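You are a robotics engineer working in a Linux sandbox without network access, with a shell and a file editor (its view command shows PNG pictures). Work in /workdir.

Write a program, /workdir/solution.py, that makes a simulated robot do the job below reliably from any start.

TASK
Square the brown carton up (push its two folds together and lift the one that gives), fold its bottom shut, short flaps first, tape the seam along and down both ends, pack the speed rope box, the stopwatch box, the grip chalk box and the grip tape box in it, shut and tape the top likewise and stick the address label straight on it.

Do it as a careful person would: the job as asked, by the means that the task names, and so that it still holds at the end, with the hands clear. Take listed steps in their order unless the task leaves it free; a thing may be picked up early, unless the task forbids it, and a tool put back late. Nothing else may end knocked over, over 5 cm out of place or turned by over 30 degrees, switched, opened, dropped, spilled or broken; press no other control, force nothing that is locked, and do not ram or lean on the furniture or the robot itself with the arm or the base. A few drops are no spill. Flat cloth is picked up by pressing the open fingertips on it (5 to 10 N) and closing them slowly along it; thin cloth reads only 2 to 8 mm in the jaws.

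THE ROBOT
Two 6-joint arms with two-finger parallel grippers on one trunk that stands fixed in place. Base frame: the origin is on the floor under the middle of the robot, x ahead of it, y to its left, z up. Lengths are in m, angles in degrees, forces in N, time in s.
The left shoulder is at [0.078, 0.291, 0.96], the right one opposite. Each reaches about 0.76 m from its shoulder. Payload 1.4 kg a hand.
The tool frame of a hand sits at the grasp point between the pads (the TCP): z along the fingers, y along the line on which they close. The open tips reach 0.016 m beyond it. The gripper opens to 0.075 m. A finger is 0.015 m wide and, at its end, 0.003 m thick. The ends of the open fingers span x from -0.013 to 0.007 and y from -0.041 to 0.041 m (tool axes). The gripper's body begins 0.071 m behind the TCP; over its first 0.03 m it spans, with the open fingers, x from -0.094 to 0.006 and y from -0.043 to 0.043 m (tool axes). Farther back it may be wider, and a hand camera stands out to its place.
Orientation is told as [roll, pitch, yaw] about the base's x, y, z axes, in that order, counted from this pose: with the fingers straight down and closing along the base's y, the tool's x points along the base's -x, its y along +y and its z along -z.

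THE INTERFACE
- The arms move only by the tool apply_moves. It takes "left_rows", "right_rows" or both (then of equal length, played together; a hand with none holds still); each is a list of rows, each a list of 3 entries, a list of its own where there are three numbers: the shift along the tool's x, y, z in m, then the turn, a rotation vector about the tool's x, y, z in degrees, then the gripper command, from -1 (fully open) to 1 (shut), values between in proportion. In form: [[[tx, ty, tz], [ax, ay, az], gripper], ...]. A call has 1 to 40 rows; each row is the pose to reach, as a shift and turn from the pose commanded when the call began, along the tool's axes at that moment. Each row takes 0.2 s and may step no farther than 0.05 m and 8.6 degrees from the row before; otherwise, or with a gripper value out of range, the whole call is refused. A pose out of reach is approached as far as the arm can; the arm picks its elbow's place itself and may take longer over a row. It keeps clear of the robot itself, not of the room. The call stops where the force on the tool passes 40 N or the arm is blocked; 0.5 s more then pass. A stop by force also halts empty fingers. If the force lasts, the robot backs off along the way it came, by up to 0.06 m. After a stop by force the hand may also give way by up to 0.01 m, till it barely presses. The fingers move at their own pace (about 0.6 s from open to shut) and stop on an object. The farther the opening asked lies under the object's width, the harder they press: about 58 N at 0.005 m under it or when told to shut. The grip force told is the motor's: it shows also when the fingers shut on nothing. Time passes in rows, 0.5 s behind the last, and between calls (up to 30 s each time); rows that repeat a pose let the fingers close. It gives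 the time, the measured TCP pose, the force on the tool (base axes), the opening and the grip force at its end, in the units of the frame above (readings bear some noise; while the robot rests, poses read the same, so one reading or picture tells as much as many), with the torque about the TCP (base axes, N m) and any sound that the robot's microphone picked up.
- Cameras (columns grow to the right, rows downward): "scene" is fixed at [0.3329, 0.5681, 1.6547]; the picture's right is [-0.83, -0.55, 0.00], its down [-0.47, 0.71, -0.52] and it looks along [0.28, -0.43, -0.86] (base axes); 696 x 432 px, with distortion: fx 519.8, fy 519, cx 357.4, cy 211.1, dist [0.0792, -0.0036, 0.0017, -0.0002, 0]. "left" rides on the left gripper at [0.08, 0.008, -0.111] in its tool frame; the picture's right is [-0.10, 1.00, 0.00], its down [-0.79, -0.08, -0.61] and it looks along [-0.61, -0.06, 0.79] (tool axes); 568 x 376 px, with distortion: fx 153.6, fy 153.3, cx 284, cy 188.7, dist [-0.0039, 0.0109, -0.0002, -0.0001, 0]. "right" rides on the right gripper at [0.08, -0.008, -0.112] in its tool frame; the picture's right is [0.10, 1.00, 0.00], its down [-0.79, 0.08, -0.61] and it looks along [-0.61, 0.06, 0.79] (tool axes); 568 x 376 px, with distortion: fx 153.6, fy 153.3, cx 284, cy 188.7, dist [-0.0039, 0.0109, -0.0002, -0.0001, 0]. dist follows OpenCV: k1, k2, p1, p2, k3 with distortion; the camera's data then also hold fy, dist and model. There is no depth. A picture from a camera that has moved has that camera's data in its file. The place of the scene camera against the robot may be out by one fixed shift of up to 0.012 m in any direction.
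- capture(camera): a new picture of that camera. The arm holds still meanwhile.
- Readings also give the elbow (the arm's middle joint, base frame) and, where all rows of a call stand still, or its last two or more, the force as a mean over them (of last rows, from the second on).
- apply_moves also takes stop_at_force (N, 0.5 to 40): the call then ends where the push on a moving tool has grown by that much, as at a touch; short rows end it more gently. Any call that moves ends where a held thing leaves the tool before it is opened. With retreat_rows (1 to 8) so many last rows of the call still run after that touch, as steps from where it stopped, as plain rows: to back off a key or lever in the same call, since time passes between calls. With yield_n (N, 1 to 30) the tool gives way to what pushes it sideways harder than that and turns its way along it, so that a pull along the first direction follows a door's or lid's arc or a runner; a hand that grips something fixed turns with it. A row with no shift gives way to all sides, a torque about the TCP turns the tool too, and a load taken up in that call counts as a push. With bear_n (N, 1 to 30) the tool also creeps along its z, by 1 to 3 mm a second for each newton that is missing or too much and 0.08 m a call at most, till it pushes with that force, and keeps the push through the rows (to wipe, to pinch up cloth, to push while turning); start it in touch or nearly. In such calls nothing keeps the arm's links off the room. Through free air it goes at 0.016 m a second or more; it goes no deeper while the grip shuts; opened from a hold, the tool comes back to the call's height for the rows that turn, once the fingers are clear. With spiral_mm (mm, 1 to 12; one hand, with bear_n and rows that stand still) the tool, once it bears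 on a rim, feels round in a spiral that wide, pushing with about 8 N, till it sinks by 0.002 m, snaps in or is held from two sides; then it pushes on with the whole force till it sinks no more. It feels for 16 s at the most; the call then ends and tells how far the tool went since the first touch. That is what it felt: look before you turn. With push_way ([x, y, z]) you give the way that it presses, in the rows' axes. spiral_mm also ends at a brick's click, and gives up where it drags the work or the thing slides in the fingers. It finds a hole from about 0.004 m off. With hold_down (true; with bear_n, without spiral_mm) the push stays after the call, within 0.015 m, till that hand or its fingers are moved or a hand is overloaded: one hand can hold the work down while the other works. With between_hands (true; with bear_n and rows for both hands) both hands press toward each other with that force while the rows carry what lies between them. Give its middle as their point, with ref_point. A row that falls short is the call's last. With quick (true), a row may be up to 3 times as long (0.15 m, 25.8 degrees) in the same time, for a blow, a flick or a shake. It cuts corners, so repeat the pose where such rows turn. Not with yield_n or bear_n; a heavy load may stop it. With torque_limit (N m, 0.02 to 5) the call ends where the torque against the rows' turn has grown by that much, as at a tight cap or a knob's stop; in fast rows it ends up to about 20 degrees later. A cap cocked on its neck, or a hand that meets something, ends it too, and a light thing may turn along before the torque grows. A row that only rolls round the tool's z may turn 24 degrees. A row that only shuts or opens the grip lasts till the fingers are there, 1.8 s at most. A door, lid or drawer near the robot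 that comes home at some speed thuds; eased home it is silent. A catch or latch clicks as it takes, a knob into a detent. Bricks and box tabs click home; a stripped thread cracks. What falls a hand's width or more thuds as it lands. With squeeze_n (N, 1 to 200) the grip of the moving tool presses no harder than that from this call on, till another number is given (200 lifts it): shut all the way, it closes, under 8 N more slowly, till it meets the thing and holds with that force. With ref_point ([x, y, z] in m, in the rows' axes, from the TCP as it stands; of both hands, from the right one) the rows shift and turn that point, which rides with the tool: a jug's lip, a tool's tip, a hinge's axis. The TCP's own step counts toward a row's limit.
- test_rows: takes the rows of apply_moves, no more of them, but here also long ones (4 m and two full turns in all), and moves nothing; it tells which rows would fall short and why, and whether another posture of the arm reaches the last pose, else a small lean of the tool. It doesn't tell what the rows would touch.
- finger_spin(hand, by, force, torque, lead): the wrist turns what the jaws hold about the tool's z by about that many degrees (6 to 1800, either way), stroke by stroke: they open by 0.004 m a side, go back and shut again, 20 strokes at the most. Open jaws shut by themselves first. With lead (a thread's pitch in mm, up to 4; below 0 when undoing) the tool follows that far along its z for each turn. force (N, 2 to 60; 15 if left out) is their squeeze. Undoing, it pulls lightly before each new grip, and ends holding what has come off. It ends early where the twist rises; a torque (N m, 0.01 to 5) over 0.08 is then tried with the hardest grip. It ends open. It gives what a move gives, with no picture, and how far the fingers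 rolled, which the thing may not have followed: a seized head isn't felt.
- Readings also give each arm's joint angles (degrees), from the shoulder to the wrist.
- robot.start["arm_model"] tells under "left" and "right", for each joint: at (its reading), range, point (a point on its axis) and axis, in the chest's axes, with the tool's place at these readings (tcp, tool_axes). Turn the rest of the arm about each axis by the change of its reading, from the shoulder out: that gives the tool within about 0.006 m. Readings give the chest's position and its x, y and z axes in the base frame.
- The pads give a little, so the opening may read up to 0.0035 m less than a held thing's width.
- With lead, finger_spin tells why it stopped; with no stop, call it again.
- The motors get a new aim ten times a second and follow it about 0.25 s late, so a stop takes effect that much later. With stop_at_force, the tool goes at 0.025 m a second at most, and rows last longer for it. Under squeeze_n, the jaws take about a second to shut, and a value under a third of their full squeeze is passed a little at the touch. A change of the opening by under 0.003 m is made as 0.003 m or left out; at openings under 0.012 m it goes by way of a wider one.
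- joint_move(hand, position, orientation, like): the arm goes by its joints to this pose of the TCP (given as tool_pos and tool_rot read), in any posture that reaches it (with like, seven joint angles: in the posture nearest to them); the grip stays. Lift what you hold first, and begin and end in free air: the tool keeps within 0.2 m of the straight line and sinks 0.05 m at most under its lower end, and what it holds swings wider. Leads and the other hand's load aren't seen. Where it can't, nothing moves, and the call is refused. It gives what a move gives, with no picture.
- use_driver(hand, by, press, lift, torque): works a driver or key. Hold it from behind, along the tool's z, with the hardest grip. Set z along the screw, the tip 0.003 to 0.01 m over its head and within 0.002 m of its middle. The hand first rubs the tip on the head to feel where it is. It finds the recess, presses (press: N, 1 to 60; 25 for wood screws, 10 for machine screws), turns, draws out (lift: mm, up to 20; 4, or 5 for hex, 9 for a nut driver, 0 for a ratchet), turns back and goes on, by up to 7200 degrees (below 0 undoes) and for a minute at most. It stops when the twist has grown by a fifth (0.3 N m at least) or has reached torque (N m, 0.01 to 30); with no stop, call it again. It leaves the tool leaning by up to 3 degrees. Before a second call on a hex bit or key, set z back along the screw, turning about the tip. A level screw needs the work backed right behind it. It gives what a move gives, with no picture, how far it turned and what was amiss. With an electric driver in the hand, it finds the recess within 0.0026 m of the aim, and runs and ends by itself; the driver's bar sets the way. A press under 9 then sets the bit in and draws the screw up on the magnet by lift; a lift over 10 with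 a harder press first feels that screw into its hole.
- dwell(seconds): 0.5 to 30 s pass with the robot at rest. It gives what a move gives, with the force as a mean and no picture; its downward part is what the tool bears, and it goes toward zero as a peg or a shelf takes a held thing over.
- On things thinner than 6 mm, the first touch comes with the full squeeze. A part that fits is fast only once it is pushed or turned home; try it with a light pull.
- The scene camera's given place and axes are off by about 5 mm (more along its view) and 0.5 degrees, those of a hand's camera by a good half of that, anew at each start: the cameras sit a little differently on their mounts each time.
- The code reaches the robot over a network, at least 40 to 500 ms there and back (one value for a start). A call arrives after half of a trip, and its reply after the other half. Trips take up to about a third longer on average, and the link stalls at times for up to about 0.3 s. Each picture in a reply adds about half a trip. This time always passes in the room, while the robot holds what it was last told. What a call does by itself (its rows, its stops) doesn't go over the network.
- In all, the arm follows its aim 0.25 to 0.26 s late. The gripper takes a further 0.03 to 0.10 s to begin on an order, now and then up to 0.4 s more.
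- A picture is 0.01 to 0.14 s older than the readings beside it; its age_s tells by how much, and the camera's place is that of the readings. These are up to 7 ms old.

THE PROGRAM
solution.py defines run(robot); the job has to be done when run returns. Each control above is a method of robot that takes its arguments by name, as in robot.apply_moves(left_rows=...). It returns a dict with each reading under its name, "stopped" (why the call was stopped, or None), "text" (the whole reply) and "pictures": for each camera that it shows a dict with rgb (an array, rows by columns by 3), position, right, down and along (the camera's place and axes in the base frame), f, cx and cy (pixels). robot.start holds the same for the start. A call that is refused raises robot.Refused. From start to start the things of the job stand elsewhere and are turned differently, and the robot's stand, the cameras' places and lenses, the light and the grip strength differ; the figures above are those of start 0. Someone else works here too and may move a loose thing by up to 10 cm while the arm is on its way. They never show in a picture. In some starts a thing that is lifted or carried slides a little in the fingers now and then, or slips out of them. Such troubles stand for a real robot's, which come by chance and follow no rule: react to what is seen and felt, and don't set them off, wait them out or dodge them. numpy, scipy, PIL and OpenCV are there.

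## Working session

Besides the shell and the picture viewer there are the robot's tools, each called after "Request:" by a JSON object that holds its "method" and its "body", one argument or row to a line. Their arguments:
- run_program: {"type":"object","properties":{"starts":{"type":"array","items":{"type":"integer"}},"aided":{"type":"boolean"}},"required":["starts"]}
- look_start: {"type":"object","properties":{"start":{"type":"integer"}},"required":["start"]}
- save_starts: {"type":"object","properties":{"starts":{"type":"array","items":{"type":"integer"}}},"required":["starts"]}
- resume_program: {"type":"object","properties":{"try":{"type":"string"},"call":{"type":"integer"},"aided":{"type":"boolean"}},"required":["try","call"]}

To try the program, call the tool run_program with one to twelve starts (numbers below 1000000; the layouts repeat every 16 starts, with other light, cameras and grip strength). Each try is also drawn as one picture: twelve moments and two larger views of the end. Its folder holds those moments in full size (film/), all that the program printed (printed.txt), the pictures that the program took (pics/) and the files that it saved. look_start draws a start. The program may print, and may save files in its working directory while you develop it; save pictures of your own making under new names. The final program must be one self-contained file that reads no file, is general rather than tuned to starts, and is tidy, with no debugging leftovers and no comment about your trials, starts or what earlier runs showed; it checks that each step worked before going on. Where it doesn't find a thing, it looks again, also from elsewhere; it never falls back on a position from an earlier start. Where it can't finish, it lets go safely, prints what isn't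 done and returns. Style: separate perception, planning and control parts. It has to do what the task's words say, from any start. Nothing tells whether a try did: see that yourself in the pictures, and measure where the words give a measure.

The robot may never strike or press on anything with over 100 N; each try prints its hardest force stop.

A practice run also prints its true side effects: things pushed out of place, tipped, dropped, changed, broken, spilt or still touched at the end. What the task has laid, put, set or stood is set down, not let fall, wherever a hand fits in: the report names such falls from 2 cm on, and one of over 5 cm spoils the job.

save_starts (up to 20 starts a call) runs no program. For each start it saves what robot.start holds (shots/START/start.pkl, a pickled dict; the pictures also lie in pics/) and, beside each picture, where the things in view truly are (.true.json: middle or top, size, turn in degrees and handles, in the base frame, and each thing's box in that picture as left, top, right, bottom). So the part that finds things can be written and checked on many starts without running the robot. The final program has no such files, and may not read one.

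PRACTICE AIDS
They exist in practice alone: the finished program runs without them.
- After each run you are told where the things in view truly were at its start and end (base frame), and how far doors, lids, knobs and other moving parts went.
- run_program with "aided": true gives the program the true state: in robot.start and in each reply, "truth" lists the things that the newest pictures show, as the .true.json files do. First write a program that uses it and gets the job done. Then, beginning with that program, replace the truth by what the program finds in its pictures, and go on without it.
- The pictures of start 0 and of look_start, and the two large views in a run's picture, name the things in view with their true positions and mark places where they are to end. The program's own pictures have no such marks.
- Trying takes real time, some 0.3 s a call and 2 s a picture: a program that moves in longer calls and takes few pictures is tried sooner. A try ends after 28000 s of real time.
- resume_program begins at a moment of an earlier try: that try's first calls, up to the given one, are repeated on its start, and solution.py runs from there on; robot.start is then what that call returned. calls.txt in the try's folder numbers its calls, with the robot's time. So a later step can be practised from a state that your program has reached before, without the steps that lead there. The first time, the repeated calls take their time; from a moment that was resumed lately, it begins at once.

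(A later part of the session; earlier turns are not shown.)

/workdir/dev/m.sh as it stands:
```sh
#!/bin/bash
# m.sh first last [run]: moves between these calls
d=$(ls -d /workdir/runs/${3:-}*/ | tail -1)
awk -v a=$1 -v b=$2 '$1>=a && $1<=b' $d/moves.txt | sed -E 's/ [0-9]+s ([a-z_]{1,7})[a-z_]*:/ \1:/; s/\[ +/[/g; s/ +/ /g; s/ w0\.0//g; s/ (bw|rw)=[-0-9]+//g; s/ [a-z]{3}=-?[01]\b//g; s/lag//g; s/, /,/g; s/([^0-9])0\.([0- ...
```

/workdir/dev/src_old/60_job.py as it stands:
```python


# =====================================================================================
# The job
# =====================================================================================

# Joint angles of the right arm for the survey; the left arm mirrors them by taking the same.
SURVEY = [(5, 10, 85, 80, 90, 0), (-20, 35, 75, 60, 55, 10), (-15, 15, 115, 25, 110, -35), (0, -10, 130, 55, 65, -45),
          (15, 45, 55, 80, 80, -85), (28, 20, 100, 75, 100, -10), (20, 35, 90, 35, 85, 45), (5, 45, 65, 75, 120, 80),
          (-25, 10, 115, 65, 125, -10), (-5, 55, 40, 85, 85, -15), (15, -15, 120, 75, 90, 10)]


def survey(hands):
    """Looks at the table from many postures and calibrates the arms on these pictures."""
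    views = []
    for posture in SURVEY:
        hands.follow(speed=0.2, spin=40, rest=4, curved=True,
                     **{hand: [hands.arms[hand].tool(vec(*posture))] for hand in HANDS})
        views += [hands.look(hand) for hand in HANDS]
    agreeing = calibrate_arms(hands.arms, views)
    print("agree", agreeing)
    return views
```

```bash
cd /workdir; cat dev/src/20_gestures.py dev/src/30_control.py
```

```text
# =====================================================================================
# Planning: how the hands stand to the things
# =====================================================================================

class Way:
    """A waypoint: the tool's pose, the jaws' opening, and the force to exert at a point given in the tool's frame.

    What is left out stays as it was. A loose pose may lean as far as it takes to be within reach."""

    def __init__(self, pose=None, jaws=None, push=None, at=TIP, loose=False):
        self.pose, self.jaws, self.push, self.at, self.loose = pose, jaws, push, at, loose

    def __add__(self, shift):
        """The same waypoint somewhere else, in free air."""
        return Way(self.pose + shift, self.jaws, FREE, loose=True)

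    def pushing(self, force):
        return Way(self.pose, self.jaws, force, self.at, self.loose)

    def pose_for(self, arm):
        return arm.eased(self.pose) if self.loose else self.pose


def shifted(moment, shift):
    """A moment gives the waypoints of one hand or both by name."""
    return {hand: way + shift for hand, way in moment.items()}


def at_tip(point, R):
    return Pose(point - R @ TIP, R)


def pinch(carton, wall, toward, angle=0.0, offset=0.04, lean=45.0):
    """The jaws across a flap, with the hand leaning along its edge to the side that `toward` points to."""
    flap = carton.hinge(wall) @ Pose(FREE, rx(-angle))
    s = np.sign(flap.R[:, 0] @ toward)
    return flap @ Pose((s * offset, 0, 0.055), axes((-s * sind(lean), 0, -cosd(lean)), s * X))


def side_pinch(carton, hand, wall, angle=0.0):
    """A long flap held by the hand from its own side."""
    return pinch(carton, wall, SIDE[hand] * carton.pose.R[:, 0], angle)


def end_pinch(carton, wall, angle):
    """A long flap held at its near end, so that the hand can turn it shut."""
    return pinch(carton, wall, -carton.pose.R[:, 0], angle, 0.08, 72)


def towing_pinch(carton):
    return pinch(carton, 2, -carton.pose.R[:, 1], 0, 0, 20)


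class FlapPush:
    """A closed fingertip that shuts a flap (sign 1) or spreads it (-1).

    attitude(angle) is its rotation in the carton's frame, spot(angle) its place along the hinge and out from it."""

    def __init__(self, carton, wall, sign, attitude, spot=lambda angle: (0, 0.053)):
        self.carton, self.hinge, self.sign, self.attitude, self.spot = carton, carton.hinge(wall), sign, attitude, spot

    def normal(self, angle):
        return self.sign * self.hinge.R @ vec(0, cosd(angle), -sind(angle))

    def stand_off(self, angle, R):
        normal = self.normal(angle)
        return (0.001 + abs(normal @ R) @ (0.0075, 0.003, 0)) * normal

    def way(self, angle, moment=0.0, gap=0.0, beyond=0.0):
        R, normal, (along, radius) = self.carton.pose.R @ self.attitude(angle), self.normal(angle), self.spot(angle)
        point = self.hinge.at(along, (radius + beyond) * sind(angle), (radius + beyond) * cosd(angle))
        return Way(at_tip(point - self.stand_off(angle, R) - gap * normal, R), SHUT, moment / radius * normal, loose=True)

    def angle(self, pose, about):
        """The flap's angle that follows from the hand's pose."""
        _, inward, up = self.hinge.local(pose.at(TIP) + self.stand_off(about, pose.R))
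        return atand(inward, up)


def short_flap_push(carton, hand, aside=0.0):
    """On an open tube the push begins aside, next to the wall that is held; else it would shear the tube."""
    inward = -SIDE[hand] * X

    def attitude(angle):
        lean = np.interp(angle, (0, 90, 130, 150), (52, 45, 33, 20))
        return axes(sind(lean) * inward - cosd(lean) * Z, -Z - inward)

    def spot(angle):
        return np.interp(angle, (18, 32, 60, 90), (1, 0.9, 0.5, 0)) * -aside, np.interp(angle, (20, 110), (0.062, 0.05))

    return FlapPush(carton, 1 - SIDE[hand], 1, attitude, spot)


def top_short_flap_pushes(carton):
    far = FlapPush(carton, 0, 1, lambda angle: ry(10) @ from_rpy(0, np.interp(angle, (0, 90, 128), (-36, -22, -15)), 90))
    return {"left": short_flap_push(carton, "left"), "right": far}


def long_flap_pushes(carton):
    return {"left": FlapPush(carton, 1, 1, lambda angle: axes((0.707, -0.55, -0.707), -Z), lambda angle: (0.022, 0.054)),
            "right": FlapPush(carton, 3, 1, lambda angle: axes((-0.2, 0.643, -0.766), -Z), lambda angle: (0.022, 0.054))}


def spreading_pushes(carton):
    return {hand: FlapPush(carton, 2 + SIDE[hand], -1,
                           lambda angle, s=SIDE[hand]: from_rpy(s * np.interp(-angle, (0, 60, 90, 125), (6, 0, 0, 15)), -15, 0))
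            for hand in HANDS}


def flaps_pushed(pushes, *arguments, **settings):
    return {hand: push.way(*arguments, **settings) for hand, push in pushes.items()}


def presser(carton):
    """The open fingertips on both short flaps."""
    return Way(carton.pose @ at_tip(vec(0, -0.018, 0.046), rz(90) @ from_rpy(0, -25, 0)), WIDE)


def astride(carton, angle):
    """The open fingertips on both long flaps, near the end at which the tape is cut."""
    opening = 2 * (0.076 - 0.052 * sind(angle) + 0.002 * cosd(angle))
    return Way(carton.pose @ at_tip(vec(-0.06, 0, 0.053 + 0.052 * cosd(angle)), axes((sind(40), 0, -cosd(40)), -Z)), min(opening, WIDE))


def steadying(carton):
    """A closed fingertip beside the tape, clear of the gun's way."""
    return Way(carton.pose @ at_tip(vec(-0.04, 0.052, 0.05), axes((0.433, -0.75, -0.5), -Z) @ rz(270)), SHUT)


def by_the_sides(carton, point, pitch, force=0.0, gap=0.0, roll=40):
    """Both closed fingertips on the long walls, on the line across the carton through this point."""
    R = rz(carton.heading)
    return {hand: Way(at_tip(point - s * (0.08 + gap) * R[:, 1], R @ from_rpy(roll * s, pitch, 0)), SHUT, s * force * R[:, 1])
            for hand, s in SIDE.items()}


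def fingertip_on(hand, point, push=FREE):
    return Way(at_tip(point, from_rpy(30 * SIDE[hand], -15, 0)), SHUT, push, loose=True)


class Squaring:
    """The left fingertip stops the left fold on the mat; the right hand pushes the other fold toward it and up.

    The flat carton gives only to a push at the height of its hinge, which is where the edge of one finger stands while the other
    rests on the mat. Once it is a little open, the fold is taken between the open fingertips."""

    FLAT = 2.0

    def __init__(self, carton):
        self.floor = Pose((*carton.hinge(3).at(0, 0, -carton.HINGE[3])[:2], MAT), rz(carton.pose.yaw))
        self.facing, self.along = self.floor.R @ rz(90), self.floor.R[:, 0]
        self.flat = carton.shear < 15
        self.start = self.FLAT if self.flat else carton.shear

    def stop(self, gap=0.0, push=FREE):
        return Way(at_tip(self.floor.at(-0.104 - gap, 0, 0), self.facing @ from_rpy(-43, 0, 0)), SHUT, push, loose=True)

    def diagonal(self, shear):
        return self.floor.R @ unit(vec(0.2 + 0.15 * cosd(shear), 0, 0.15 * sind(shear)))

    def fold(self, shear, push=FREE, gap=0.0):
        if self.flat:
            jaws, roll, on_wall, at = 0.008, 40, vec(0.15 + gap, 0, 0), TIP + 0.007 * Y
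        else:
            jaws, roll, at = 0.03, np.interp(shear, (90, 135), (36, 24)), TIP - 0.015 * Y
            on_wall = vec(0.137 + gap, 0, -np.interp(shear, (20, 50), (0.009, 0.004)) - gap * sind(shear))
        R = self.facing @ from_rpy(roll, -10 * (not self.flat), 0)
        return Way(Pose(self.floor.at(vec(0.1, 0, 0.0037) + ry(-shear) @ on_wall) - R @ at, R), jaws, push, at, loose=True)

    def raising(self, shear, force=4.0):
        """It takes a great force to break the flat carton open, and little afterward."""
        force = np.interp(shear, (12, 19, 35, 80), (force, min(force, 11), 8, 4)) if self.flat else min(4, 1.5 + (shear - self.start) / 12)
        return {"left": self.stop(0, 0.85 * force * (self.diagonal(shear) @ self.along) * self.along - 8 * Z),
                "right": self.fold(shear, -force * self.diagonal(shear) - np.interp(shear, (self.FLAT, 6), (4, 0)) * Z)}

    def overbending(self, shear):
        """Pressed from above, the tube stays in place by itself."""
        return self.fold(shear, -1.2 * self.along - 5 * Z)

    def around(self, pressed=False):
        """Both hands a little way off the folds."""
        return {"left": self.stop(0.007, -8 * Z * pressed), "right": self.fold(self.start, -3 * Z * (pressed and self.flat), 0.012)}


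class Erecting:
    """The right hand wedges the upper flap of the lying tube in its jaws, carries the tube tilted and stands it up over its far edge."""

    EDGE, DEPTH, SLOPE = vec(0, -0.077, -0.123), 0.031, 45
    STAGES = ((12, 0.1, 0), (22, 0.3, 0), (33, 0.7, 0.005), (33, 1, 0.005), (38, 1, 0), (50, 1, 0), (65, 1, 0), (80, 1, 0), (89, 1, 0))

    def __init__(self, lying, standing):
        self.lying = lying
        self.feet = [Pose((*pose.at(self.EDGE)[:2], MAT), rz(pose.yaw)) for pose in (lying.pose, standing.pose)]

    def tilted(self, tilt, share, lift):
        foot = self.feet[0].blend(self.feet[1], share)
        R = foot.R @ rx(90 - tilt)
        return self.lying.but(pose=Pose(foot.p + lift * Z - R @ self.EDGE, R))

    def wedging(self, carton, tilt, opening=None):
        """The hand, no flatter than it can be, with the flap's edge on its lower finger."""
        angle = max(0, self.SLOPE - tilt)
        opening = opening or self.DEPTH * sind(angle) / cosd(angle)
        edge = carton.hinge(1) @ Pose(carton.FLAP * Z)
        return edge @ Pose(FREE, rx(angle)) @ (edge.inverse() @ side_pinch(carton, "right", 1) - opening / 2 * Y)

    def approach(self):
        out = self.lying.pose.R[:, 2]
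        return [Way(self.wedging(self.lying, 0, opening) + far * out, opening) for opening, far in ((0.06, 0.05), (0.06, -0.002), (0.038, -0.004))]

    def ways(self):
        return [Way(self.wedging(self.tilted(*stage), stage[0]), SHUT, -np.interp(stage[0], (33, 50), (0, 2)) * Z) for stage in self.STAGES]


class Tumble:
    """A quarter turn of the carton away from the robot, held between the fingertips at its centre of mass."""

    CENTRE = vec(0, 0, -0.012)

    def __init__(self, carton, place):
        self.carton = carton
        self.start, self.place = [Pose(there.pose.at(self.CENTRE), rz(there.heading)) for there in (carton, place)]

    def turned(self, angle, lift=0.0):
        base = self.start.blend(self.place, min(1, angle / 40))
        R = base.R @ ry(angle) @ self.start.R.T @ self.carton.pose.R
        height = -((self.carton.pose.local(self.carton.corners()) - self.CENTRE) @ R[2]).min()
        return self.carton.but(pose=Pose(vec(*base.p[:2], MAT + height + lift) - R @ self.CENTRE, R))

    def hold(self, angle, lift=0.0, force=9.0, gap=0.0):
        carton = self.turned(angle, lift)
        return by_the_sides(carton, carton.pose.at(self.CENTRE), min(angle, 85) - 70, force, gap)


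class Taping:
    """The gun's way down the far end wall, along the seam and down the near one: rows of the roller's place along the
    seam and above the top, the gun's tilt, and the force along the seam and upward."""

    APPROACH = [(-0.14, 0.03, 80, 0, 0), (-0.135, -0.05, 85, 0, 0)]
    FIRST_WALL = [(-0.115, -0.05, 85, 5, 0), (-0.115, -0.005, 85, 5, 0), (-0.115, 0, 85, 1, 0), (-0.112, 0.024, 82, 0, 0)]
    FIRST_HALF = [(-0.09, 0.022, 80, 0, 0), (-0.09, 0.012, 80, 0, -5), (-0.04, 0.012, 80, 1, -5), (0, 0.012, 80, 1, -5)]
    SECOND_HALF = [(0.05, 0.012, 60, 1, -5), (0.09, 0.012, 45, 1, -5), (0.097, 0.012, 42, 0, -1), (0.125, 0.02, 38, 0, 0)]
    LAST_WALL = [(0.125, -0.008, 36, 0, 0), (0.124, -0.022, 34, 0, 0), (0.115, -0.022, 34, -3.5, 0), (0.115, -0.052, 34, -3.5, 0)]
    CUT = [(0.115, -0.052, 48, -3, 0), (0.12, -0.052, 62, -3, 0)]
    LEAVE = [(0.14, -0.052, 62, 0, 0), (0.15, 0.03, 62, 0, 0)]

    def __init__(self, carton, grasp):
        self.top, self.grasp = carton.pose @ Pose(0.05 * Z, rz(180)), grasp

    def way(self, x, z, tilt, along, up):
        R = self.top.R @ np.column_stack([(-cosd(tilt), 0, -sind(tilt)), (-sind(tilt), 0, cosd(tilt)), Y])
        gun = Pose(self.top.at(x, 0, z) - R @ Gun.ROLLER, R)
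        return Way(gun @ self.grasp, SHUT, self.top.R @ vec(along, 0, up), self.grasp.local(Gun.ROLLER))

    def moments(self, rows, holder, force=0.0):
        """The gun's waypoints while the left hand holds the carton down against its pull."""
        return [{"right": self.way(*row), "left": holder.pushing(-force * Z - 0.5 * row[3] * self.top.R[:, 0])} for row in rows]


# Where the tool stands in the frame of what it holds.
GUN_CARRYING_GRASP = Pose((-0.058, -0.0177, -0.005), from_rpy(0, -30, 0))
GUN_TAPING_GRASP = Pose((-0.062, -0.0177, -0.005), from_rpy(0, 20, 180))


def box_grasp(box, offset, depth, lean):
    return at_tip(vec(offset, 0, box.size[2] / 2 - depth), from_rpy(0, lean, 0))


def box_holds(box):
    """Grasps with what they cost and the opening that they need, cheapest first. Skewed ones reach farther."""
    holds = []
    for lean, roll, twist, flip in itertools.product((0, -15, 15, 25, 35, 45, 50), (0, -10, 10, -20, 20), (0, -10, 10, -20, 20), (0, 180)):
        width = box.size[1] / cosd(twist) / cosd(roll)
        opening = width + (0.015 + 0.02 * sind(abs(lean))) * abs(sind(twist)) + 0.012
        height = max(box.size[2] - 0.02, 0.003 + opening / 2 * abs(sind(roll)) + 0.0075 * sind(abs(lean)))
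        if opening <= WIDE and height + width / 2 * abs(sind(roll)) <= box.size[2] - 0.006:
            grasp = at_tip(vec(0, 0, height - box.size[2] / 2), rz(twist + flip) @ rx(roll) @ from_rpy(0, -lean, 0))
            holds.append((abs(lean) / 120 + (abs(roll) + abs(twist)) / 50, grasp, min(WIDE, opening + 0.01)))
    return sorted(holds, key=lambda hold: hold[0])


def box_drag(box, arm, lean):
    """The side of a closed fingertip on a box's top, a little before its middle."""
    out = unit((box.pose.p - arm.base.p) * (1, 1, 0))
    R = rotation(lean * np.cross(out, Z)) @ from_rpy(0, 0, atand(out[1], out[0]) + 90 * arm.side)
    return Way(at_tip(box.pose.at(0, 0, box.size[2] / 2 + 0.002) - 0.008 * out, R), SHUT)


def label_grasp(incline):
    return at_tip(vec(-0.03, 0, 0), rz(20) @ axes((cosd(incline), 0, -sind(incline)), -Y))


class Packing:
    """The rope lies along the carton's left wall; the other boxes stand crosswise beside it, the lowest one last and in the middle."""

    ORDER = ("speed rope box", "grip chalk box", "grip tape box", "stopwatch box")
    PLACES = dict(zip(ORDER, ((-0.012, 0.008, 0), (0.037, -0.021, -90), (-0.037, -0.023, -90), (0, -0.023, -90))))
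    FLOOR = -0.043

    def __init__(self, carton):
        self.frame = carton.pose

    @staticmethod
    def grasp(box):
        return box_grasp(box, -0.045, 0.014, 8) if box.name == Packing.ORDER[0] else box_grasp(box, -0.012, 0.012, -9)

    def place(self, box, height=0.0, share=1.0, aside=0.0):
        x, y, yaw = self.PLACES[box.name]
        return self.frame @ Pose((share * x, y + aside, self.FLOOR + box.size[2] / 2 + height), rz(yaw))

    def descent(self, box, grasp):
        """Waypoints from above the flaps to the floor; the last but one is just above the other boxes."""
        aside = 0.015 if self.PLACES[box.name][2] else 0.0
        stages = ((0.18, 0.5, aside), (0.1, 0.7, aside), (0.05, 1, aside), (0.046, 1, 0), (0.005, 1, 0))
        return [Way(self.place(box, *stage) @ grasp, SHUT, loose=True) for stage in stages]

    def crosswise(self, y, z, lean=-9.0, jaws=None):
        return Way(self.frame @ at_tip(vec(0, y, self.FLOOR + z), from_rpy(0, lean, -90)), jaws, loose=True)

    def shove(self):
        """The open fingers' backs push the rope to the wall."""
        return [self.crosswise(*row, WIDE) for row in ((-0.015, 0.19, -9), (-0.02, 0.08, -9), (-0.03, 0.029, -13), (0, 0.028, -6),
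                                                       (0.034, 0.027, 2), (0, 0.03, -4))]


def label_place(carton):
    """On the near long flap, with its long side along the seam."""
    return carton.pose @ Pose((0, -0.038, 0.05))


def label_press(place, x=0.02, y=0.0, push=FREE):
    return Way(at_tip(place.at(x, y, 0), rz(place.yaw - 10) @ from_rpy(-35, -25, 0)), SHUT, push, loose=True)


# =====================================================================================
# Control: motion of the two hands
# =====================================================================================

class Hands:
    """Moves the hands along paths of true poses, making up for the joints' offsets, give and friction."""

    FRICTION, LOAD_FRICTION = vec(0.45, 0.33, 0.3, 0.75, 0.7, 0.75), 0.17
    STIFFNESS = np.radians(vec(80, 80, 80, 10, 10, 10))

    def __init__(self, robot):
        self.robot, self.reading, self.heard = robot, robot.start, []
        self.arms = {hand: Arm(hand) for hand in HANDS}
        self.sent = {hand: self.read_pose(hand) for hand in HANDS}
        self.jaws = {hand: WIDE for hand in HANDS}
        self.load = {hand: None for hand in HANDS}
        self.aim, self.lead, self.trim, self.push = {}, {}, {}, {}
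        for hand, arm in self.arms.items():
            arm.mount = arm.nominal_mount = self.sent[hand].inverse() @ Camera(robot.start["pictures"][hand]).pose
            self.aim_at_rest(hand)

    # ---- readings

    def call(self, control, **arguments):
        reply = getattr(self.robot, control)(**arguments)
        if "left_tool_pos" in reply:
            self.reading = reply
        self.heard += [word for line in re.findall(r"heard: (.*)", reply["text"]) for word in re.findall(r"\w+", line)]
        return reply

    def read_pose(self, hand):
        return Pose(self.reading[hand + "_tool_pos"], from_rpy(*self.reading[hand + "_tool_rot"]))

    def readings(self, hand):
        return np.delete(np.array(self.reading[hand + "_joint angles"], float), 2)

    def opening(self, hand):
        return self.reading[hand + "_width"]

    def torques(self, hand, angles, wrench):
        """The joints' torques that exert this wrench and bear what the hand carries."""
        arm = self.arms[hand]
        if self.load[hand]:
            weight, centre = self.load[hand]
            wrench = wrench + weight * np.r_[Z, np.cross(arm.tool(angles).R @ centre, Z)]
        return arm.jacobian(angles).T @ wrench

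    def angles(self, hand):
        """The joints' true angles."""
        arm = self.arms[hand]
        angles = self.readings(hand) + arm.offsets
        return angles - arm.FLEX * (arm.weight(angles) + self.torques(hand, angles, self.push[hand]))

    def pose(self, hand):
        """Where the tool truly is."""
        return self.arms[hand].tool(self.angles(hand))

    def target(self, hand):
        """Where the tool was last told to be."""
        return self.arms[hand].tool(self.aim[hand])

    def lag(self, hand):
        """By how much the fingertips fall short of their target."""
        return self.target(hand).at(TIP) - self.pose(hand).at(TIP)

    def exerted(self, hand):
        """The force that the tool exerts, from how far the joints are held back."""
        arm, angles = self.arms[hand], self.angles(hand)
        told = Arm(hand).solve(self.sent[hand]) - self.lead[hand] - self.trim[hand]
        torque = self.STIFFNESS * (told - self.readings(hand)) - self.torques(hand, angles, np.zeros(6))
        J = arm.jacobian(angles)
        at_tip = J[:3] + np.cross(J[3:].T, arm.tool(angles).R @ TIP).T
        weight = 1 / (self.STIFFNESS * self.FRICTION + self.LOAD_FRICTION * abs(arm.weight(angles)))
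        return np.linalg.lstsq(at_tip.T * weight[:, None], torque * weight, rcond=None)[0]

    def picture(self, hand):
        """A view from a hand's camera, with the robot's own parts marked in it."""
        view, arm, other = View(self.call("capture", camera=hand)["pictures"][hand], hand), self.arms[hand], OTHER[hand]
        view.angles, view.pose = self.angles(hand) - arm.offsets, self.pose(hand) @ arm.mount
        view.hidden = gripper_mask(view, arm, self.opening(hand))
        own = arm_balls(arm, self.angles(hand), self.opening(hand))[-11:]
        view.mark_robot(np.vstack([own, arm_balls(self.arms[other], self.angles(other), self.opening(other))]))
        return view

    # ---- motion

    def aim_at_rest(self, hand):
        self.lead[hand], self.trim[hand], self.push[hand] = np.zeros((3, 6))
        self.aim[hand] = self.angles(hand)

    def order(self, hand, angles, wrench):
        """The readings to ask for, friction aside, to stand at these angles with this wrench; and the friction there."""
        arm, torques = self.arms[hand], self.torques(hand, angles, wrench)
        borne = arm.weight(angles) + torques
        return (angles - arm.offsets + arm.FLEX * borne + torques / self.STIFFNESS,
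                self.FRICTION + self.LOAD_FRICTION * abs(borne) / self.STIFFNESS)

    def play(self, tracks, rest=1, **options):
        """Plays tracks of (angles, jaws, wrench), one entry a row, for one hand or both together."""
        rows = {}
        for hand, track in tracks.items():
            arm, lead, trim = self.arms[hand], self.lead[hand], self.trim[hand]
            last, rows[hand] = self.order(hand, self.aim[hand], self.push[hand])[0], []
            for angles, jaws, wrench in track + track[-1:] * rest:
                order, friction = self.order(hand, angles, wrench)
                lead = np.clip(lead + 6 * (order - last), -friction, friction)
                trim, last = trim * np.exp(-abs(order - last) / 12), order
                rows[hand].append((arm.nominal(np.clip(order + lead + trim, arm.LOW + 0.3, arm.HIGH - 0.3)), jaws))
            self.aim[hand], self.lead[hand], self.trim[hand], self.push[hand] = angles, lead, trim, wrench
        steps, last = [], {hand: self.sent[hand] for hand in tracks}
        for row in zip(*rows.values()):
            gaps = np.array([last[hand].gap(pose) for hand, (pose, _) in zip(tracks, row)])
            parts = int((gaps / (0.048, 8.3)).max()) + 1
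            steps += [{hand: (last[hand].blend(pose, k / parts), jaws) for hand, (pose, jaws) in zip(tracks, row)}
                      for k in range(1, parts + 1)]
            last = {hand: pose for hand, (pose, _) in zip(tracks, row)}
        for begin in range(0, len(steps), 40):
            self.send(steps[begin:begin + 40], options)

    def send(self, steps, options):
        arguments = {}
        for hand in steps[0]:
            back = self.sent[hand].inverse()
            moves = [(back @ step[hand][0], step[hand][1]) for step in steps]
            arguments[hand + "_rows"] = [[move.p.tolist(), rotvec(move.R).tolist(), float(np.clip(1 - 2 * jaws / WIDE, -1, 1))]
                                         for move, jaws in moves]
            self.sent[hand], self.jaws[hand] = steps[-1][hand]
        reply = self.call("apply_moves", **arguments, **options)
        if reply["stopped"] or "out of reach" in reply["text"]:
            for hand in HANDS:
                self.resync(hand)
            raise Failed(reply["stopped"] or "a pose was out of reach")

    def resync(self, hand):
        """Makes the commanded pose known again after a call that ended early."""
        pose = self.read_pose(hand)
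        with contextlib.suppress(self.robot.Refused):
            self.call("joint_move", hand=hand, position=pose.p.tolist(), orientation=to_rpy(pose.R).tolist(),
                      like=list(self.reading[hand + "_joint angles"]))
        self.sent[hand] = pose
        self.aim_at_rest(hand)

    def follow(self, speed=0.12, spin=30.0, rest=1, curved=False, options=None, **paths):
        """Moves through waypoints (poses or Ways), given per hand; both hands keep in step.

        Legs are straight, or with `curved` straight in joint space."""
        tracks = {hand: [] for hand in paths}
        state = {hand: (self.target(hand), self.aim[hand], self.jaws[hand], self.push[hand]) for hand in paths}
        for ways in zip(*paths.values()):
            goal, count = {}, 1
            for hand, way in zip(paths, ways):
                way = way if isinstance(way, Way) else Way(way)
                before, angles_before, jaws, wrench_before = state[hand]
                pose = way.pose_for(self.arms[hand]) if way.pose else before
                angles = self.reach(hand, pose) if way.pose else angles_before
                wrench = wrench_before if way.push is None else np.r_[way.push, np.cross(pose.R @ way.at, way.push)]
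                goal[hand] = (pose, angles, jaws if way.jaws is None else way.jaws, wrench)
                distance, angle = before.gap(pose)
                seconds = max(distance / speed, angle / spin, abs(angles - angles_before).max() / (1.5 * spin),
                              np.linalg.norm((wrench - wrench_before)[:3]) / 12)
                count = max(count, int(np.ceil(seconds / 0.2 - 1e-3)))
            for hand in paths:
                (a, qa, _, wa), (b, qb, jaws, wb) = state[hand], goal[hand]
                tracks[hand] += [(qa + t * (qb - qa) if curved or a is b else self.reach(hand, a.blend(b, t)),
                                  jaws, wa + t * (wb - wa)) for t in np.arange(1, count + 1) / count]
            state = goal
        for hand, track in tracks.items():
            (before, _, _), (angles, jaws, wrench) = ([(self.aim[hand], 0, 0)] + track)[-2:]
            track[-1:-1] = [(before + t * (angles - before), jaws, wrench) for t in (0.6, 0.88) if rest]
        self.play(tracks, rest, **(options or {}))

    def reach(self, hand, pose):
        angles = self.arms[hand].solve(pose)
        if self.arms[hand].margin(angles) < -4:
            raise Failed(f"the {hand} hand cannot reach {np.round(pose.p, 3).tolist()}")
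        return angles

    def move(self, hand, *waypoints, **settings):
        self.follow(**{hand: waypoints}, **settings)

    def together(self, *moments, **settings):
        """Moves through moments, each of which gives the waypoints of the hands by name."""
        self.follow(**{hand: [moment[hand] for moment in moments] for hand in moments[0]}, **settings)

    def shift(self, hand, by, **settings):
        self.move(hand, self.arms[hand].eased(self.target(hand) + by), **settings)

    def settle(self, *hands):
        """In free air, trims away what the hands are off their targets."""
        for _ in range(3):
            off = [hand for hand in hands if np.linalg.norm(self.lag(hand)) > 0.002]
            if not off:
                return
            for hand in off:
                error, friction = self.aim[hand] - self.angles(hand), self.order(hand, self.aim[hand], self.push[hand])[1]
                way, astray = np.sign(error), abs(error) > 0.12
                ahead = np.clip(way * (self.lead[hand] + self.trim[hand] + error), 0.8 * friction, friction + 1.5)
                self.lead[hand] = np.where(astray, way * friction, self.lead[hand])
                self.trim[hand] = np.where(astray, way * (ahead - friction), self.trim[hand])
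            self.follow(**{hand: [Way()] for hand in off})

    def set_jaws(self, hand, *openings):
        self.move(hand, *[Way(jaws=opening) for opening in openings], rest=3)

    def grip(self, hand, squeeze):
        """Shuts the jaws with this force and returns the opening at which they stopped."""
        self.move(hand, Way(jaws=SHUT), rest=6, options={"squeeze_n": squeeze})
        return self.opening(hand)
```

```bash
cd /workdir; cat dev/src/35_worker.py dev/src/60_job.py dev/src/12_tracking.py
```

```text
# =====================================================================================
# Control: going about, looking, taking and setting down
# =====================================================================================

# Joint angles for the survey, the same for both arms.
SURVEY = [(5, 10, 85, 80, 90, 0), (-20, 35, 75, 60, 55, 10), (-15, 15, 115, 25, 110, -35), (0, -10, 130, 55, 65, -45),
          (15, 45, 55, 80, 80, -85), (28, 20, 100, 75, 100, -10), (20, 35, 90, 35, 85, 45), (5, 45, 65, 75, 120, 80),
          (-25, 10, 115, 65, 125, -10), (-5, 55, 40, 85, 85, -15), (15, -15, 120, 75, 90, 10), (-15, 10, 85, 65, 90, 0)]


class Cargo:
    """A thing in the jaws, in the tool's frame, with the opening that it gave and the place that it was taken from."""

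    def __init__(self, name, origin, grasp, width):
        self.name, self.origin, self.width = name, origin, width
        self.thing = origin.but(pose=grasp.inverse())

    @property
    def grasp(self):
        return self.thing.pose.inverse()


class Worker:
    """Joins eyes, plans and hands, and keeps what is known of the things."""

    def __init__(self, robot):
        self.hands, self.things = Hands(robot), {}
        self.planner = Planner(self.hands.arms, self.things)
        self.cargo, self.pinching, self.first_seen, self.packed = {}, set(), {}, {}
        self.lens, self.neutral = {}, {}

    @property
    def carton(self):
        return self.things["carton"]

    def idle(self, hand):
        return hand not in self.cargo and hand not in self.pinching and not self.hands.push[hand].any()

    def until(self, done, act, what, tries=3):
        """Acts until it is seen to be done; picks itself up after mishaps."""
        for _ in range(tries):
            if done():
                return
            try:
                act()
            except Failed as mishap:
                print(f"While trying to {what}: {mishap}")
                self.recover()
        if not done():
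            raise Failed(f"could not {what}")

    def recover(self):
        """Takes the hands off everything but what they still carry, and looks at the carton anew."""
        for hand in HANDS:
            if hand in self.cargo and not self.holds(hand):
                self.release(hand, self.cargo[hand].origin.put(*self.hands.pose(hand).p[:2], self.cargo[hand].origin.pose.yaw))
            with contextlib.suppress(Failed):
                self.back_off(hand)
        self.look("carton", *self.carton.likely_upsets(), flaps=self.carton.loose_flaps())

    def back_off(self, hand):
        hands = self.hands
        hands.move(hand, Way(push=FREE))
        if hand not in self.cargo:
            hands.load[hand] = None
            self.pinching.discard(hand)
            if hands.opening(hand) > 0.001:
                hands.set_jaws(hand, min(WIDE, hands.opening(hand) + 0.012))
        tool = hands.target(hand)
        if tool.p[2] < 0.98:
            hands.move(hand, Way(tool) + (0.05 * Z - 0.03 * tool.R[:, 2]), speed=0.06)

    # ---- free motion

    def limbs(self):
        hands = self.hands
        return {hand: Limb(hands.arms[hand], hands.aim[hand], hands.jaws[hand] if hand not in self.cargo else self.cargo[hand].width,
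                           thing_balls(self.cargo[hand].thing) if hand in self.cargo else NOTHING) for hand in HANDS}

    def go(self, **ways):
        """Takes the hands through free air to these waypoints; an idle hand makes room."""
        hands = self.hands
        goals = {hand: hands.reach(hand, way.pose_for(hands.arms[hand])) for hand, way in ways.items()}
        limbs = self.limbs()
        plan, slack = self.planner.routes(limbs, goals)
        for hand in set(HANDS) - set(ways):
            crowded = apart(limbs[hand].balls(), limbs[OTHER[hand]].at(goals[OTHER[hand]]).balls()) < 0.06
            if (slack < 0 or crowded) and self.idle(hand) and abs(limbs[hand].angles - PARK).max() > 1:
                roomy = self.planner.routes(limbs, {hand: PARK, **goals})
                plan, slack = roomy if roomy[1] > min(slack, 0) - 0.005 else (plan, slack)
        if slack < -0.035:
            raise Failed("there is no free way for the hands")
        for hand, postures in plan:
            path = [Way(hands.arms[hand].tool(posture), push=FREE) for posture in postures]
            jaws = ways[hand].jaws if hand in ways and hand not in self.cargo else None
            hands.move(hand, *path, Way(jaws=jaws), curved=True, speed=0.12 if hand in self.cargo else 0.2, spin=40, rest=2)

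    def take_posture(self, **postures):
        self.go(**{hand: Way(self.hands.arms[hand].tool(posture)) for hand, posture in postures.items()})

    def park(self, *hands):
        self.take_posture(**dict.fromkeys(hands, PARK))

    # ---- looking

    def survey(self):
        """Looks at the table from many postures, calibrates the arms and finds all things."""
        hands, views = self.hands, []
        for posture in SURVEY:
            hands.follow(speed=0.2, spin=40, rest=4, curved=True, **{hand: [hands.arms[hand].tool(vec(*posture))] for hand in HANDS})
            views += [hands.picture(hand) for hand in HANDS]
        self.stock(views)

    def stock(self, views):
        for view in views:
            self.lens[view.name] = copy.copy(view)
            self.lens[view.name].clear_to = np.where(view.hidden, 0, 9).astype(np.float32)
        for hand in HANDS:
            self.neutral[hand] = np.median(np.vstack([view.table_tints() for view in views if view.name == hand]), 0)
        for view in views:
            view.balance(self.neutral[view.name])
        self.things.update(take_stock(self.hands.arms, views))
        for hand in HANDS:
            self.hands.aim_at_rest(hand)
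        self.first_seen = dict(self.things)

    def picture(self, hand):
        view = self.hands.picture(hand)
        view.balance(self.neutral[hand])
        return view

    def view(self, hand, points, hiding, earlier=()):
        """A picture of these points; an idle hand first goes where it sees them well, and otherwise than the earlier views."""
        if self.idle(hand):
            limbs = self.limbs()
            posture = self.planner.lookout(limbs[hand], limbs[OTHER[hand]], self.lens[hand], points, hiding, [v.pose.p for v in earlier])
            if posture is not limbs[hand].angles:
                self.take_posture(**{hand: posture})
        return self.picture(hand)

    def in_sight(self, name):
        """All other things that may hide the named one."""
        return self.planner.others(name) + [cargo.thing.but(pose=self.hands.pose(hand) @ cargo.thing.pose)
                                            for hand, cargo in self.cargo.items() if cargo.name != name]

    def look(self, name, *guesses, hands=HANDS, views=(), flaps=None):
        """Finds a thing anew, at one of the guesses or around the first, and looks again from elsewhere until it has."""
        guesses, views = guesses or (self.things[name],), list(views)
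        self.things[name] = guesses[0]
        for extent, turns in ((0.12, 30), (0.12, 30), (0.2, 90), (0.35, 180)):
            known = self.in_sight(name)
            for hand in hands if not views or extent > 0.12 else ():
                views.append(self.view(hand, guesses[0].corners(), hulls(known), views))
            found = self.identify(name, guesses, views, known, extent, turns, flaps)
            if found:
                self.things[name] = found
                return found
            views, hands = (views, HANDS) if extent > 0.12 else ([], hands)
        raise Failed(f"the {name} is nowhere to be seen")

    def identify(self, name, guesses, views, known, extent, turns, flaps):
        found = recognise(guesses, views, known, extent, turns)
        return fit_carton(found, views, known, flaps or {}) if found and name == "carton" else found

    def confirm(self, name, *hands):
        """Makes sure, from where the hands are about to take hold, that the thing has not been moved."""
        before, poses = self.things[name], [self.hands.target(hand) for hand in hands]
        found = self.look(name, hands=hands, views=[self.picture(hand) for hand in hands])
        distance, angle = found.pose.gap(before.pose)
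        if distance > 0.015 or angle > 10:
            raise Failed(f"the {name} has been moved")
        if any(pose.gap(self.hands.target(hand))[0] > 0.001 for hand, pose in zip(hands, poses)):
            self.go(**{hand: Way(pose) for hand, pose in zip(hands, poses)})
        return found

    def check_cargo(self, hand, views):
        """Takes over how the thing lies in the jaws, and returns the grasp."""
        cargo = self.cargo[hand]
        found = fit_in_hand(cargo.thing, self.hands.pose(hand), views, hulls(self.in_sight(cargo.name)))
        if not self.holds(hand):
            raise Failed(f"the {cargo.name} has slipped out of the fingers")
        if found.support > found.SUPPORT:
            cargo.thing = found
        return cargo.grasp

    def sees_tape(self):
        self.look("carton", flaps={1: (40, 90), 3: (40, 90)})
        return min(self.carton.upper[1::2]) > 75

    def look_inside(self, name):
        box = self.things.pop(name)
        self.things[name] = None
        self.packed[name] = box

    def finish(self):
        self.park(*HANDS)

    # ---- taking and setting down

    def holds(self, hand):
        return self.hands.opening(hand) > 0.5 * self.cargo[hand].width

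    def descend(self, hand, pose, back):
        """Brings the hand exactly to a pose, from this far back."""
        hands = self.hands
        hands.move(hand, Way(pose) + back, rest=2)
        hands.settle(hand)
        hands.move(hand, pose, speed=0.05, rest=2)
        if np.linalg.norm(hands.lag(hand)) > 0.009:
            raise Failed("the fingers met something")

    def pick(self, hand, name, grasp, width, squeeze, back=Z):
        """Takes hold of a thing; the grasp is a waypoint in its frame."""
        self.go(**{hand: Way(self.things[name].pose @ grasp.pose, grasp.jaws) + 0.09 * back})
        thing = self.confirm(name, hand)
        self.descend(hand, thing.pose @ grasp.pose, 0.04 * back)
        opening = self.hands.grip(hand, squeeze)
        if not width - 0.005 < opening < width + 0.012:
            raise Failed(f"the fingers did not get hold of the {name}")
        self.cargo[hand], self.things[name] = Cargo(name, thing, grasp.pose, opening), None
        self.hands.load[hand] = thing.WEIGHT, grasp.pose.local(thing.CENTRE_OF_MASS)

    def release(self, hand, thing):
        self.things[self.cargo.pop(hand).name], self.hands.load[hand] = thing, None

    def set_down(self, hand, thing, jaws):
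        """Lowers what the hand holds from just above this place, lets go of it and rises."""
        hands, pose = self.hands, thing.pose @ self.cargo[hand].grasp
        hands.move(hand, pose + 0.002 * Z, speed=0.05, rest=2)
        self.release(hand, thing)
        hands.move(hand, pose, Way(jaws=jaws), rest=4)
        hands.move(hand, Way(pose) + 0.07 * Z)

    def carry(self, hand, thing, jaws):
        """Carries what the hand holds to this place, low over the table, and sets it down."""
        self.hands.shift(hand, 0.03 * Z)
        self.go(**{hand: Way(thing.pose @ self.cargo[hand].grasp) + 0.03 * Z})
        self.set_down(hand, thing, jaws)

    def pinch(self, hand, pose_on, back, jaws=0.05, squeeze=30):
        """Takes hold of a flap at pose_on(carton)."""
        self.go(**{hand: Way(pose_on(self.carton), jaws) + back})
        self.hands.move(hand, pose_on(self.carton), speed=0.06, rest=2)
        self.close_on_flap(hand, squeeze)

    def close_on_flap(self, hand, squeeze, widest=0.01):
        self.pinching.add(hand)
        if not 0.001 < self.hands.grip(hand, squeeze) < widest:
            raise Failed("the fingers did not get hold of the flap")

    def unpinch(self, hand, away, openings=(0.015, 0.03)):
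        self.hands.move(hand, *[Way(jaws=opening, push=FREE) for opening in openings], rest=2)
        self.pinching.discard(hand)
        self.hands.shift(hand, away, speed=0.08)


# =====================================================================================
# The job as a whole
# =====================================================================================

STEPS = (("finding the things", Worker.survey), ("squaring the carton up", square_up), ("folding the bottom shut", fold_bottom),
         ("taping the bottom", tape_seam), ("turning the carton over", turn_over), ("packing the boxes", pack),
         ("folding the top shut", fold_top), ("taping the top", tape_seam), ("putting the tape gun back", return_gun),
         ("sticking the label on", stick_label))


def run(robot):
    worker = Worker(robot)
    for k, (_, step) in enumerate(STEPS):
        try:
            step(worker)
        except (Failed, robot.Refused) as trouble:
            print(f"Stopped: {trouble}. Not done: {', '.join(what for what, _ in STEPS[k:])}.")
            break
    worker.finish()


# =====================================================================================
# Perception: following the things through the job
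# =====================================================================================

def by_score(thing):
    return thing.score


def recognise(guesses, views, known, extent=0.12, turns=30):
    """The best fit at one of the guesses or within an extent about the first; None if the views do not bear it out."""
    others = hulls(known)
    fits = [fit(guess.varied, (0.008, 0.008, 5), views, others, 0.016) for guess in guesses]
    fits.append(find(guesses[0], views, (extent, extent), np.arange(-turns, turns + 1, 6), known, each=2))
    best = max(filter(None, fits), key=by_score)
    return best if best.support > best.SUPPORT else None


def edge_score(blocks, views, others):
    """How well the views bear out the edges of these blocks, just where they are."""
    edges = [Edges(view, blocks, others, 0.004) for view in views]
    offsets, weights = np.vstack([e.offsets for e in edges]), np.vstack([e.weights for e in edges])
    matched = match_edges(np.zeros(len(offsets)), offsets, weights, 1.3)[0]
    return (np.log(1 + matched / 0.15) - 0.5).sum() / 3


def fit_carton(carton, views, known, flaps):
    """The carton with its shear and these upper flaps as the views show them. Each flap has a range of angles."""
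    others = hulls(known)
    for wall, (low, high) in flaps.items():
        rest = others + [block for k, block in enumerate(carton.blocks()) if k != 4 + wall]
        carton = carton.folded({wall: max(np.arange(low, high + 1, 5), key=lambda angle: edge_score([carton.flap(wall, angle)], views, rest)
                                          - min(abs(angle - carton.upper[wall]) / 15, 2))})

    def vary(x, y, yaw, shear, *bends):
        bent = carton.folded({wall: carton.upper[wall] + bend for wall, bend in zip(flaps, bends)})
        return bent.sheared(carton.shear + shear, 3).varied(x, y, yaw)

    return fit(vary, (0.004, 0.004, 2, 3) + (4,) * len(flaps), views, others, 0.01)


def fit_in_hand(thing, tool, views, others):
    """A thing, given in the tool's frame, where it has slid to between the jaws."""
    def vary(x, y, z, *turn):
        return thing.but(pose=tool @ Pose((x, y, z), rotation(turn)) @ thing.pose)

    found = fit(vary, (0.005, 0.001, 0.005, 1, 6, 1), views, others, 0.016)
    return found.but(pose=tool.inverse() @ found.pose)
```

```bash
cd /workdir; sed -n 305,400p dev/src/40_skills.py
```

```text
    hands.move("left", turned(38).pushing(FREE), spin=25, rest=2)
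    worker.unpinch("left", 0.02 * Z - 0.055 * along, (0.012, 0.025))
    worker.things["carton"] = carton
    look_at_flaps(worker, {wall: 34})


def press_long_flaps(worker):
    hands, pushes = worker.hands, long_flap_pushes(worker.carton)
    start = min(worker.carton.upper[1::2]) - 3
    worker.go(**shifted(flaps_pushed(pushes, start, gap=0.015), 0.04 * Z))
    hands.together(flaps_pushed(pushes, start, gap=0.012), speed=0.06, rest=2)
    for angle, moment in ((start + 7, 0.1), (max(45, start + 15), 0.25), (60, 0.32), (75, 0.33), (92, 0.4)):
        hands.together(flaps_pushed(pushes, angle, moment), speed=0.04)
    hands.together(flaps_pushed(pushes, 70), flaps_pushed(pushes, 50), speed=0.05)
    hands.together(shifted(flaps_pushed(pushes, 45, gap=0.03), 0.02 * Z))
    look_at_flaps(worker, {1: 48, 3: 48})


def fold_long_flaps(worker):
    for wall in (1, 3):
        worker.until(lambda: worker.carton.upper[wall] > 18, lambda: turn_long_flap(worker, wall), "fold a long flap")
    press_long_flaps(worker)
    worker.until(lambda: min(worker.carton.upper[1::2]) > 36, lambda: press_long_flaps(worker), "press the long flaps down", 2)


def sealing_needs(carton):
    taping, pushes = Taping(carton, GUN_TAPING_GRASP), long_flap_pushes(carton)
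    first, second = [Taping.APPROACH[1], Taping.FIRST_HALF[-1]], [Taping.SECOND_HALF[1], Taping.LAST_WALL[-1], Taping.CUT[-1]]
    moments = taping.moments(second, steadying(carton)) + taping.moments(first, astride(carton, 90))
    moments += [flaps_pushed(pushes, angle) for angle in (28, 92)]
    moments += [{"left": Way(end_pinch(carton, 1, angle), SHUT), "right": presser(carton)} for angle in (0, 68)]
    moments += [{"left": Way(end_pinch(carton, wall, angle), SHUT)} for wall in (1, 3) for angle in (min(0, carton.upper[wall]), 68)]
    guns = [Gun(taping.way(*row).pose @ GUN_TAPING_GRASP.inverse()) for row in (Taping.APPROACH[0], Taping.APPROACH[1], Taping.LEAVE[0])]
    return [carton] + guns, moments


def sealing_place(worker):
    return worker.carton.put(max(0.487, mat_front(worker) + 0.09), -0.065, -33)


def fold_bottom(worker):
    for hand, side in SIDE.items():
        worker.until(lambda: worker.carton.upper[1 - side] > 62, lambda: crease_short_flap(worker, hand), "fold a short flap")

    def pose_on(carton):
        return side_pinch(carton, "left", 3)

    def needs(carton):
        shapes, moments = sealing_needs(carton)
        return shapes, moments + [{"left": Way(pose_on(carton), SHUT)}]

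    bring(worker, sealing_place(worker), needs, functools.partial(tow, hand="left", pose_on=pose_on, weight=0), (0, -5, 5, -10, 10), 1)
    fold_long_flaps(worker)


def fold_top(worker):
    def needs(carton):
        shapes, moments = sealing_needs(carton)
        pushes = top_short_flap_pushes(carton)
        return shapes, moments + [flaps_pushed(pushes, angle) for angle in (0, 128)] + [{"right": Way(towing_pinch(carton), SHUT)}]

    bring(worker, sealing_place(worker), needs, functools.partial(tow, hand="right", pose_on=towing_pinch, weight=2), (0, -5, 5, -10, 10), 1)
    worker.until(lambda: min(worker.carton.upper[::2]) > 50, lambda: press_top_short_flaps(worker), "fold the short flaps")
    fold_long_flaps(worker)


# =====================================================================================
# The job: taping
# =====================================================================================

GUN_JAWS, GUN_HANDLE = 0.06, 0.0217


def take_gun(worker, grasp):
    if "right" not in worker.cargo:
        worker.pick("right", "tape gun", Way(grasp, GUN_JAWS), GUN_HANDLE, 200, -(worker.things["tape gun"].pose @ grasp).R[:, 2])


def put_gun(worker, place):
    worker.carry("right", place, GUN_JAWS)
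    worker.look("tape gun", hands=["right"], views=[worker.picture("right")])


def shift_gun(worker, place, what):
    def there():
        gun = worker.things["tape gun"]
        return gun is not None and gun.pose.gap(place.pose)[0] < 0.015 and gun.pose.gap(place.pose)[1] < 8

    def act():
        take_gun(worker, GUN_CARRYING_GRASP)
        put_gun(worker, place)

    worker.until(there, act, what, 4)


def gun_needs(gun):
```

View /workdir/runs/091_start3/film.png

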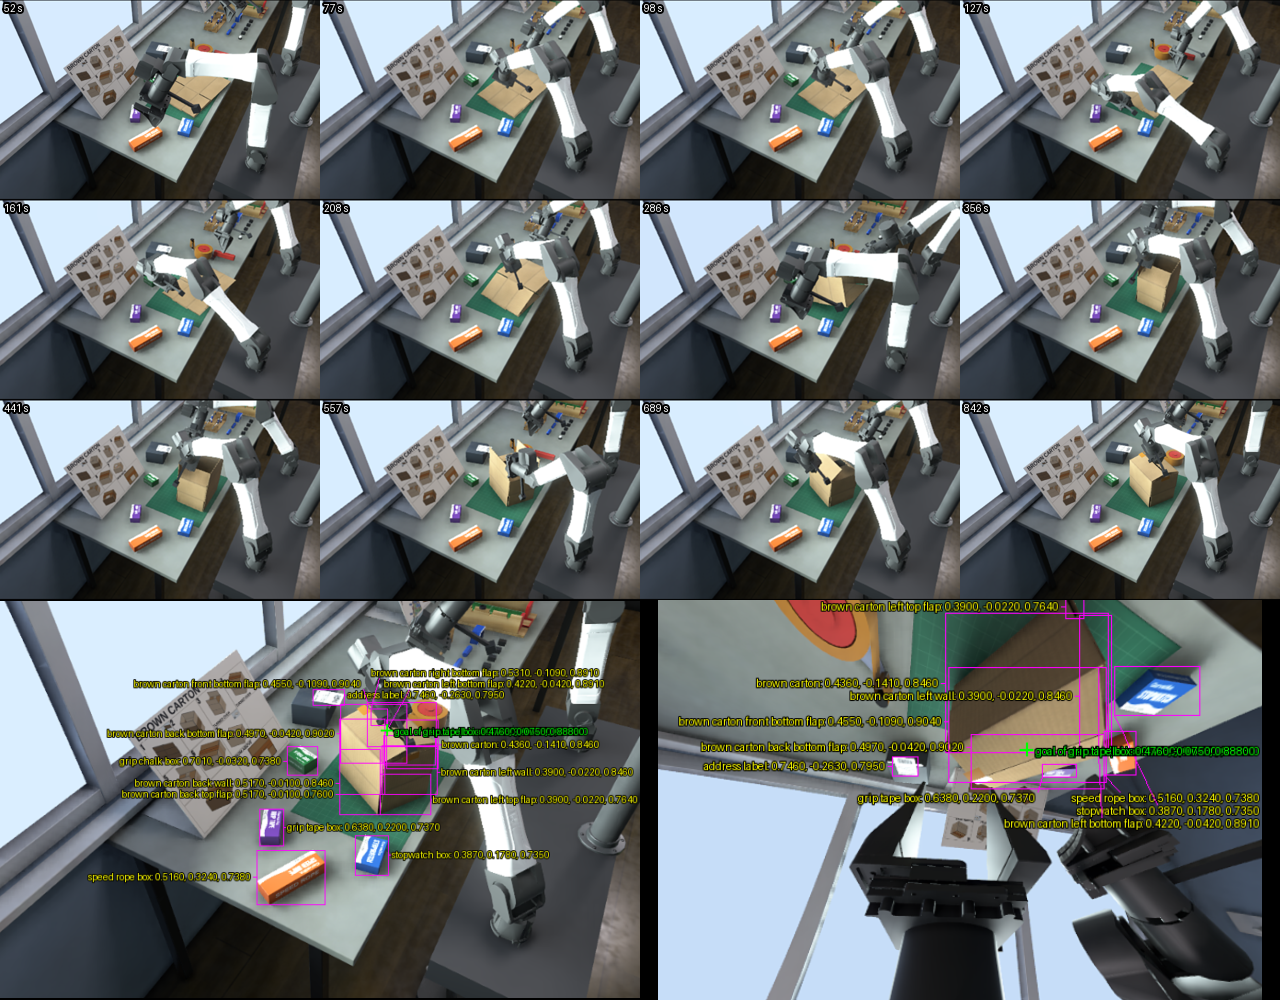

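```bash
cd /workdir; ls runs/091_start3 runs/091_start3/film; dev/m.sh 71 81 091; dev/m.sh 174 186 091
```

```text
runs/091_start3:
calls.txt
film
film.png
lens.pkl
looks
moves.txt
pics
printed.txt
solution.py
states.pkl
trace.txt

runs/091_start3/film:
00_52s.png
01_77s.png
02_98s.png
03_127s.png
04_161s.png
05_208s.png
06_286s.png
07_356s.png
08_441s.png
09_557s.png
10_689s.png
11_842s.png
71 take_by:127 l [1 -1 3] F[0 0 1] r [0 4 0] F[0 2 -3] w8.1 | [.472,-.025,.724] y-104 t0 lw=2
72 take_by:128 l [-3 0 0] F[0 0 -1] r [1 0 2] F[0 0 1] w8.1 | [.472,-.025,.724] y-104 t0 lw=2
73 take_by:128 l [0 1 0] F[0 0 0] r [2 0 0] F[0 0 0] w8.1 | [.472,-.025,.724] y-104 t0 lw=2
74 take_by:129 l [3 0 0] F[0 0 -8] r [3 -1 4] F[0 0 -3] w7.8 | [.472,-.025,.724] y-104 t0 lw=2
75 take_by:131 r [5 10 3] F[2 5 -5] w8.1 | [.472,-.025,.724] y-104 t0 lw=2
76 lead_fo:137 l [2 0 0] F[0 -2 -8] r [6 10 4] F[2 6 -7] w8.1 | [.472,-.025,.724] y-104 t0 lw=2
77 lead_fo:137 l [5 5 1] F[-2 -6 -8] r [6 10 4] F[4 13 -8] w8.4 | [.472,-.025,.724] y-104 t0 lw=2
78 lead_fo:137 l [5 7 0] F[-2 -6 -8] r [-1 -35 -12] F[0 -2 2] w8.1 | [.473,-.02,.725] y-104 t1 lw=2
79 lead_fo:137 l [10 20 -3] F[-2 -8 -7] r [2 -51 -23] F[0 -1 0] w8.1 | [.463,-.052,.724] y-102 t0 lw=2
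174 crease_:262 l [2 -2 4] F[0 0 0] | [.363,-.054,.846] y-90 t90 fbf=-2 lbf=34 lw=84
175 crease_:263 l [0 0 1] F[0 0 0] | [.363,-.054,.846] y-90 t90 fbf=-2 lbf=34 lw=84
176 swing:243 l [-3 -1 4] F[-1 -2 -2] r [2 -4 -3] F[1 2 -5] w3.0 | [.364,-.057,.846] y-90 t90 fbf=-2 lbf=50 lw=85
177 swing:243 l [-16 -5 -7] F[-1 -3 -4] r [2 -3 -3] F[1 2 -5] w3.0 | [.364,-.058,.846] y-90 t90 fbf=-2 lbf=55 lw=85
178 swing:243 l [-21 -4 -8] F[-2 -2 -4] r [2 -4 -3] F[1 2 -5] w3.0 | [.364,-.058,.846] y-90 t90 fbf=-3 lbf=60 lw=85
179 swing:243 l [-26 -3 -9] F[-3 -2 -6] r [2 -4 -3] F[1 2 -5] w3.0 | [.364,-.058,.846] y-90 t90 fbf=-4 lbf=63 lw=86
180 swing:243 l [-28 -2 -9] F[-3 -2 -7] r [3 -4 -4] F[1 2 -5] w3.0 | [.362,-.059,.846] y-90 t90 fbf=-4 lbf=68 lw=86
181 swing:243 l [-30 -1 -9] F[-4 0 -7] r [4 -3 -3] F[1 2 -5] w3.0 | [.361,-.06,.846] y-90 t90 fbf=-4 lbf=73 lw=86
182 swing:243 l [-34 -1 -12] F[-4 0 -9] r [3 -1 -3] F[1 1 -6] w3.0 | [.36,-.06,.846] y-90 t90 fbf=-4 lbf=73 lw=86
183 swing:243 l [-34 -1 -12] F[-4 0 -9] r [4 -1 -2] F[1 1 -6] w3.0 | [.36,-.06,.846] y-90 t90 fbf=-4 lbf=74 lw=86
184 swing:243 l [-38 1 -17] F[-4 0 -10] r [4 -2 -4] F[2 1 -6] w3.0 | [.36,-.061,.846] y-90 t90 fbf=-3 lbf=75 lw=87
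```

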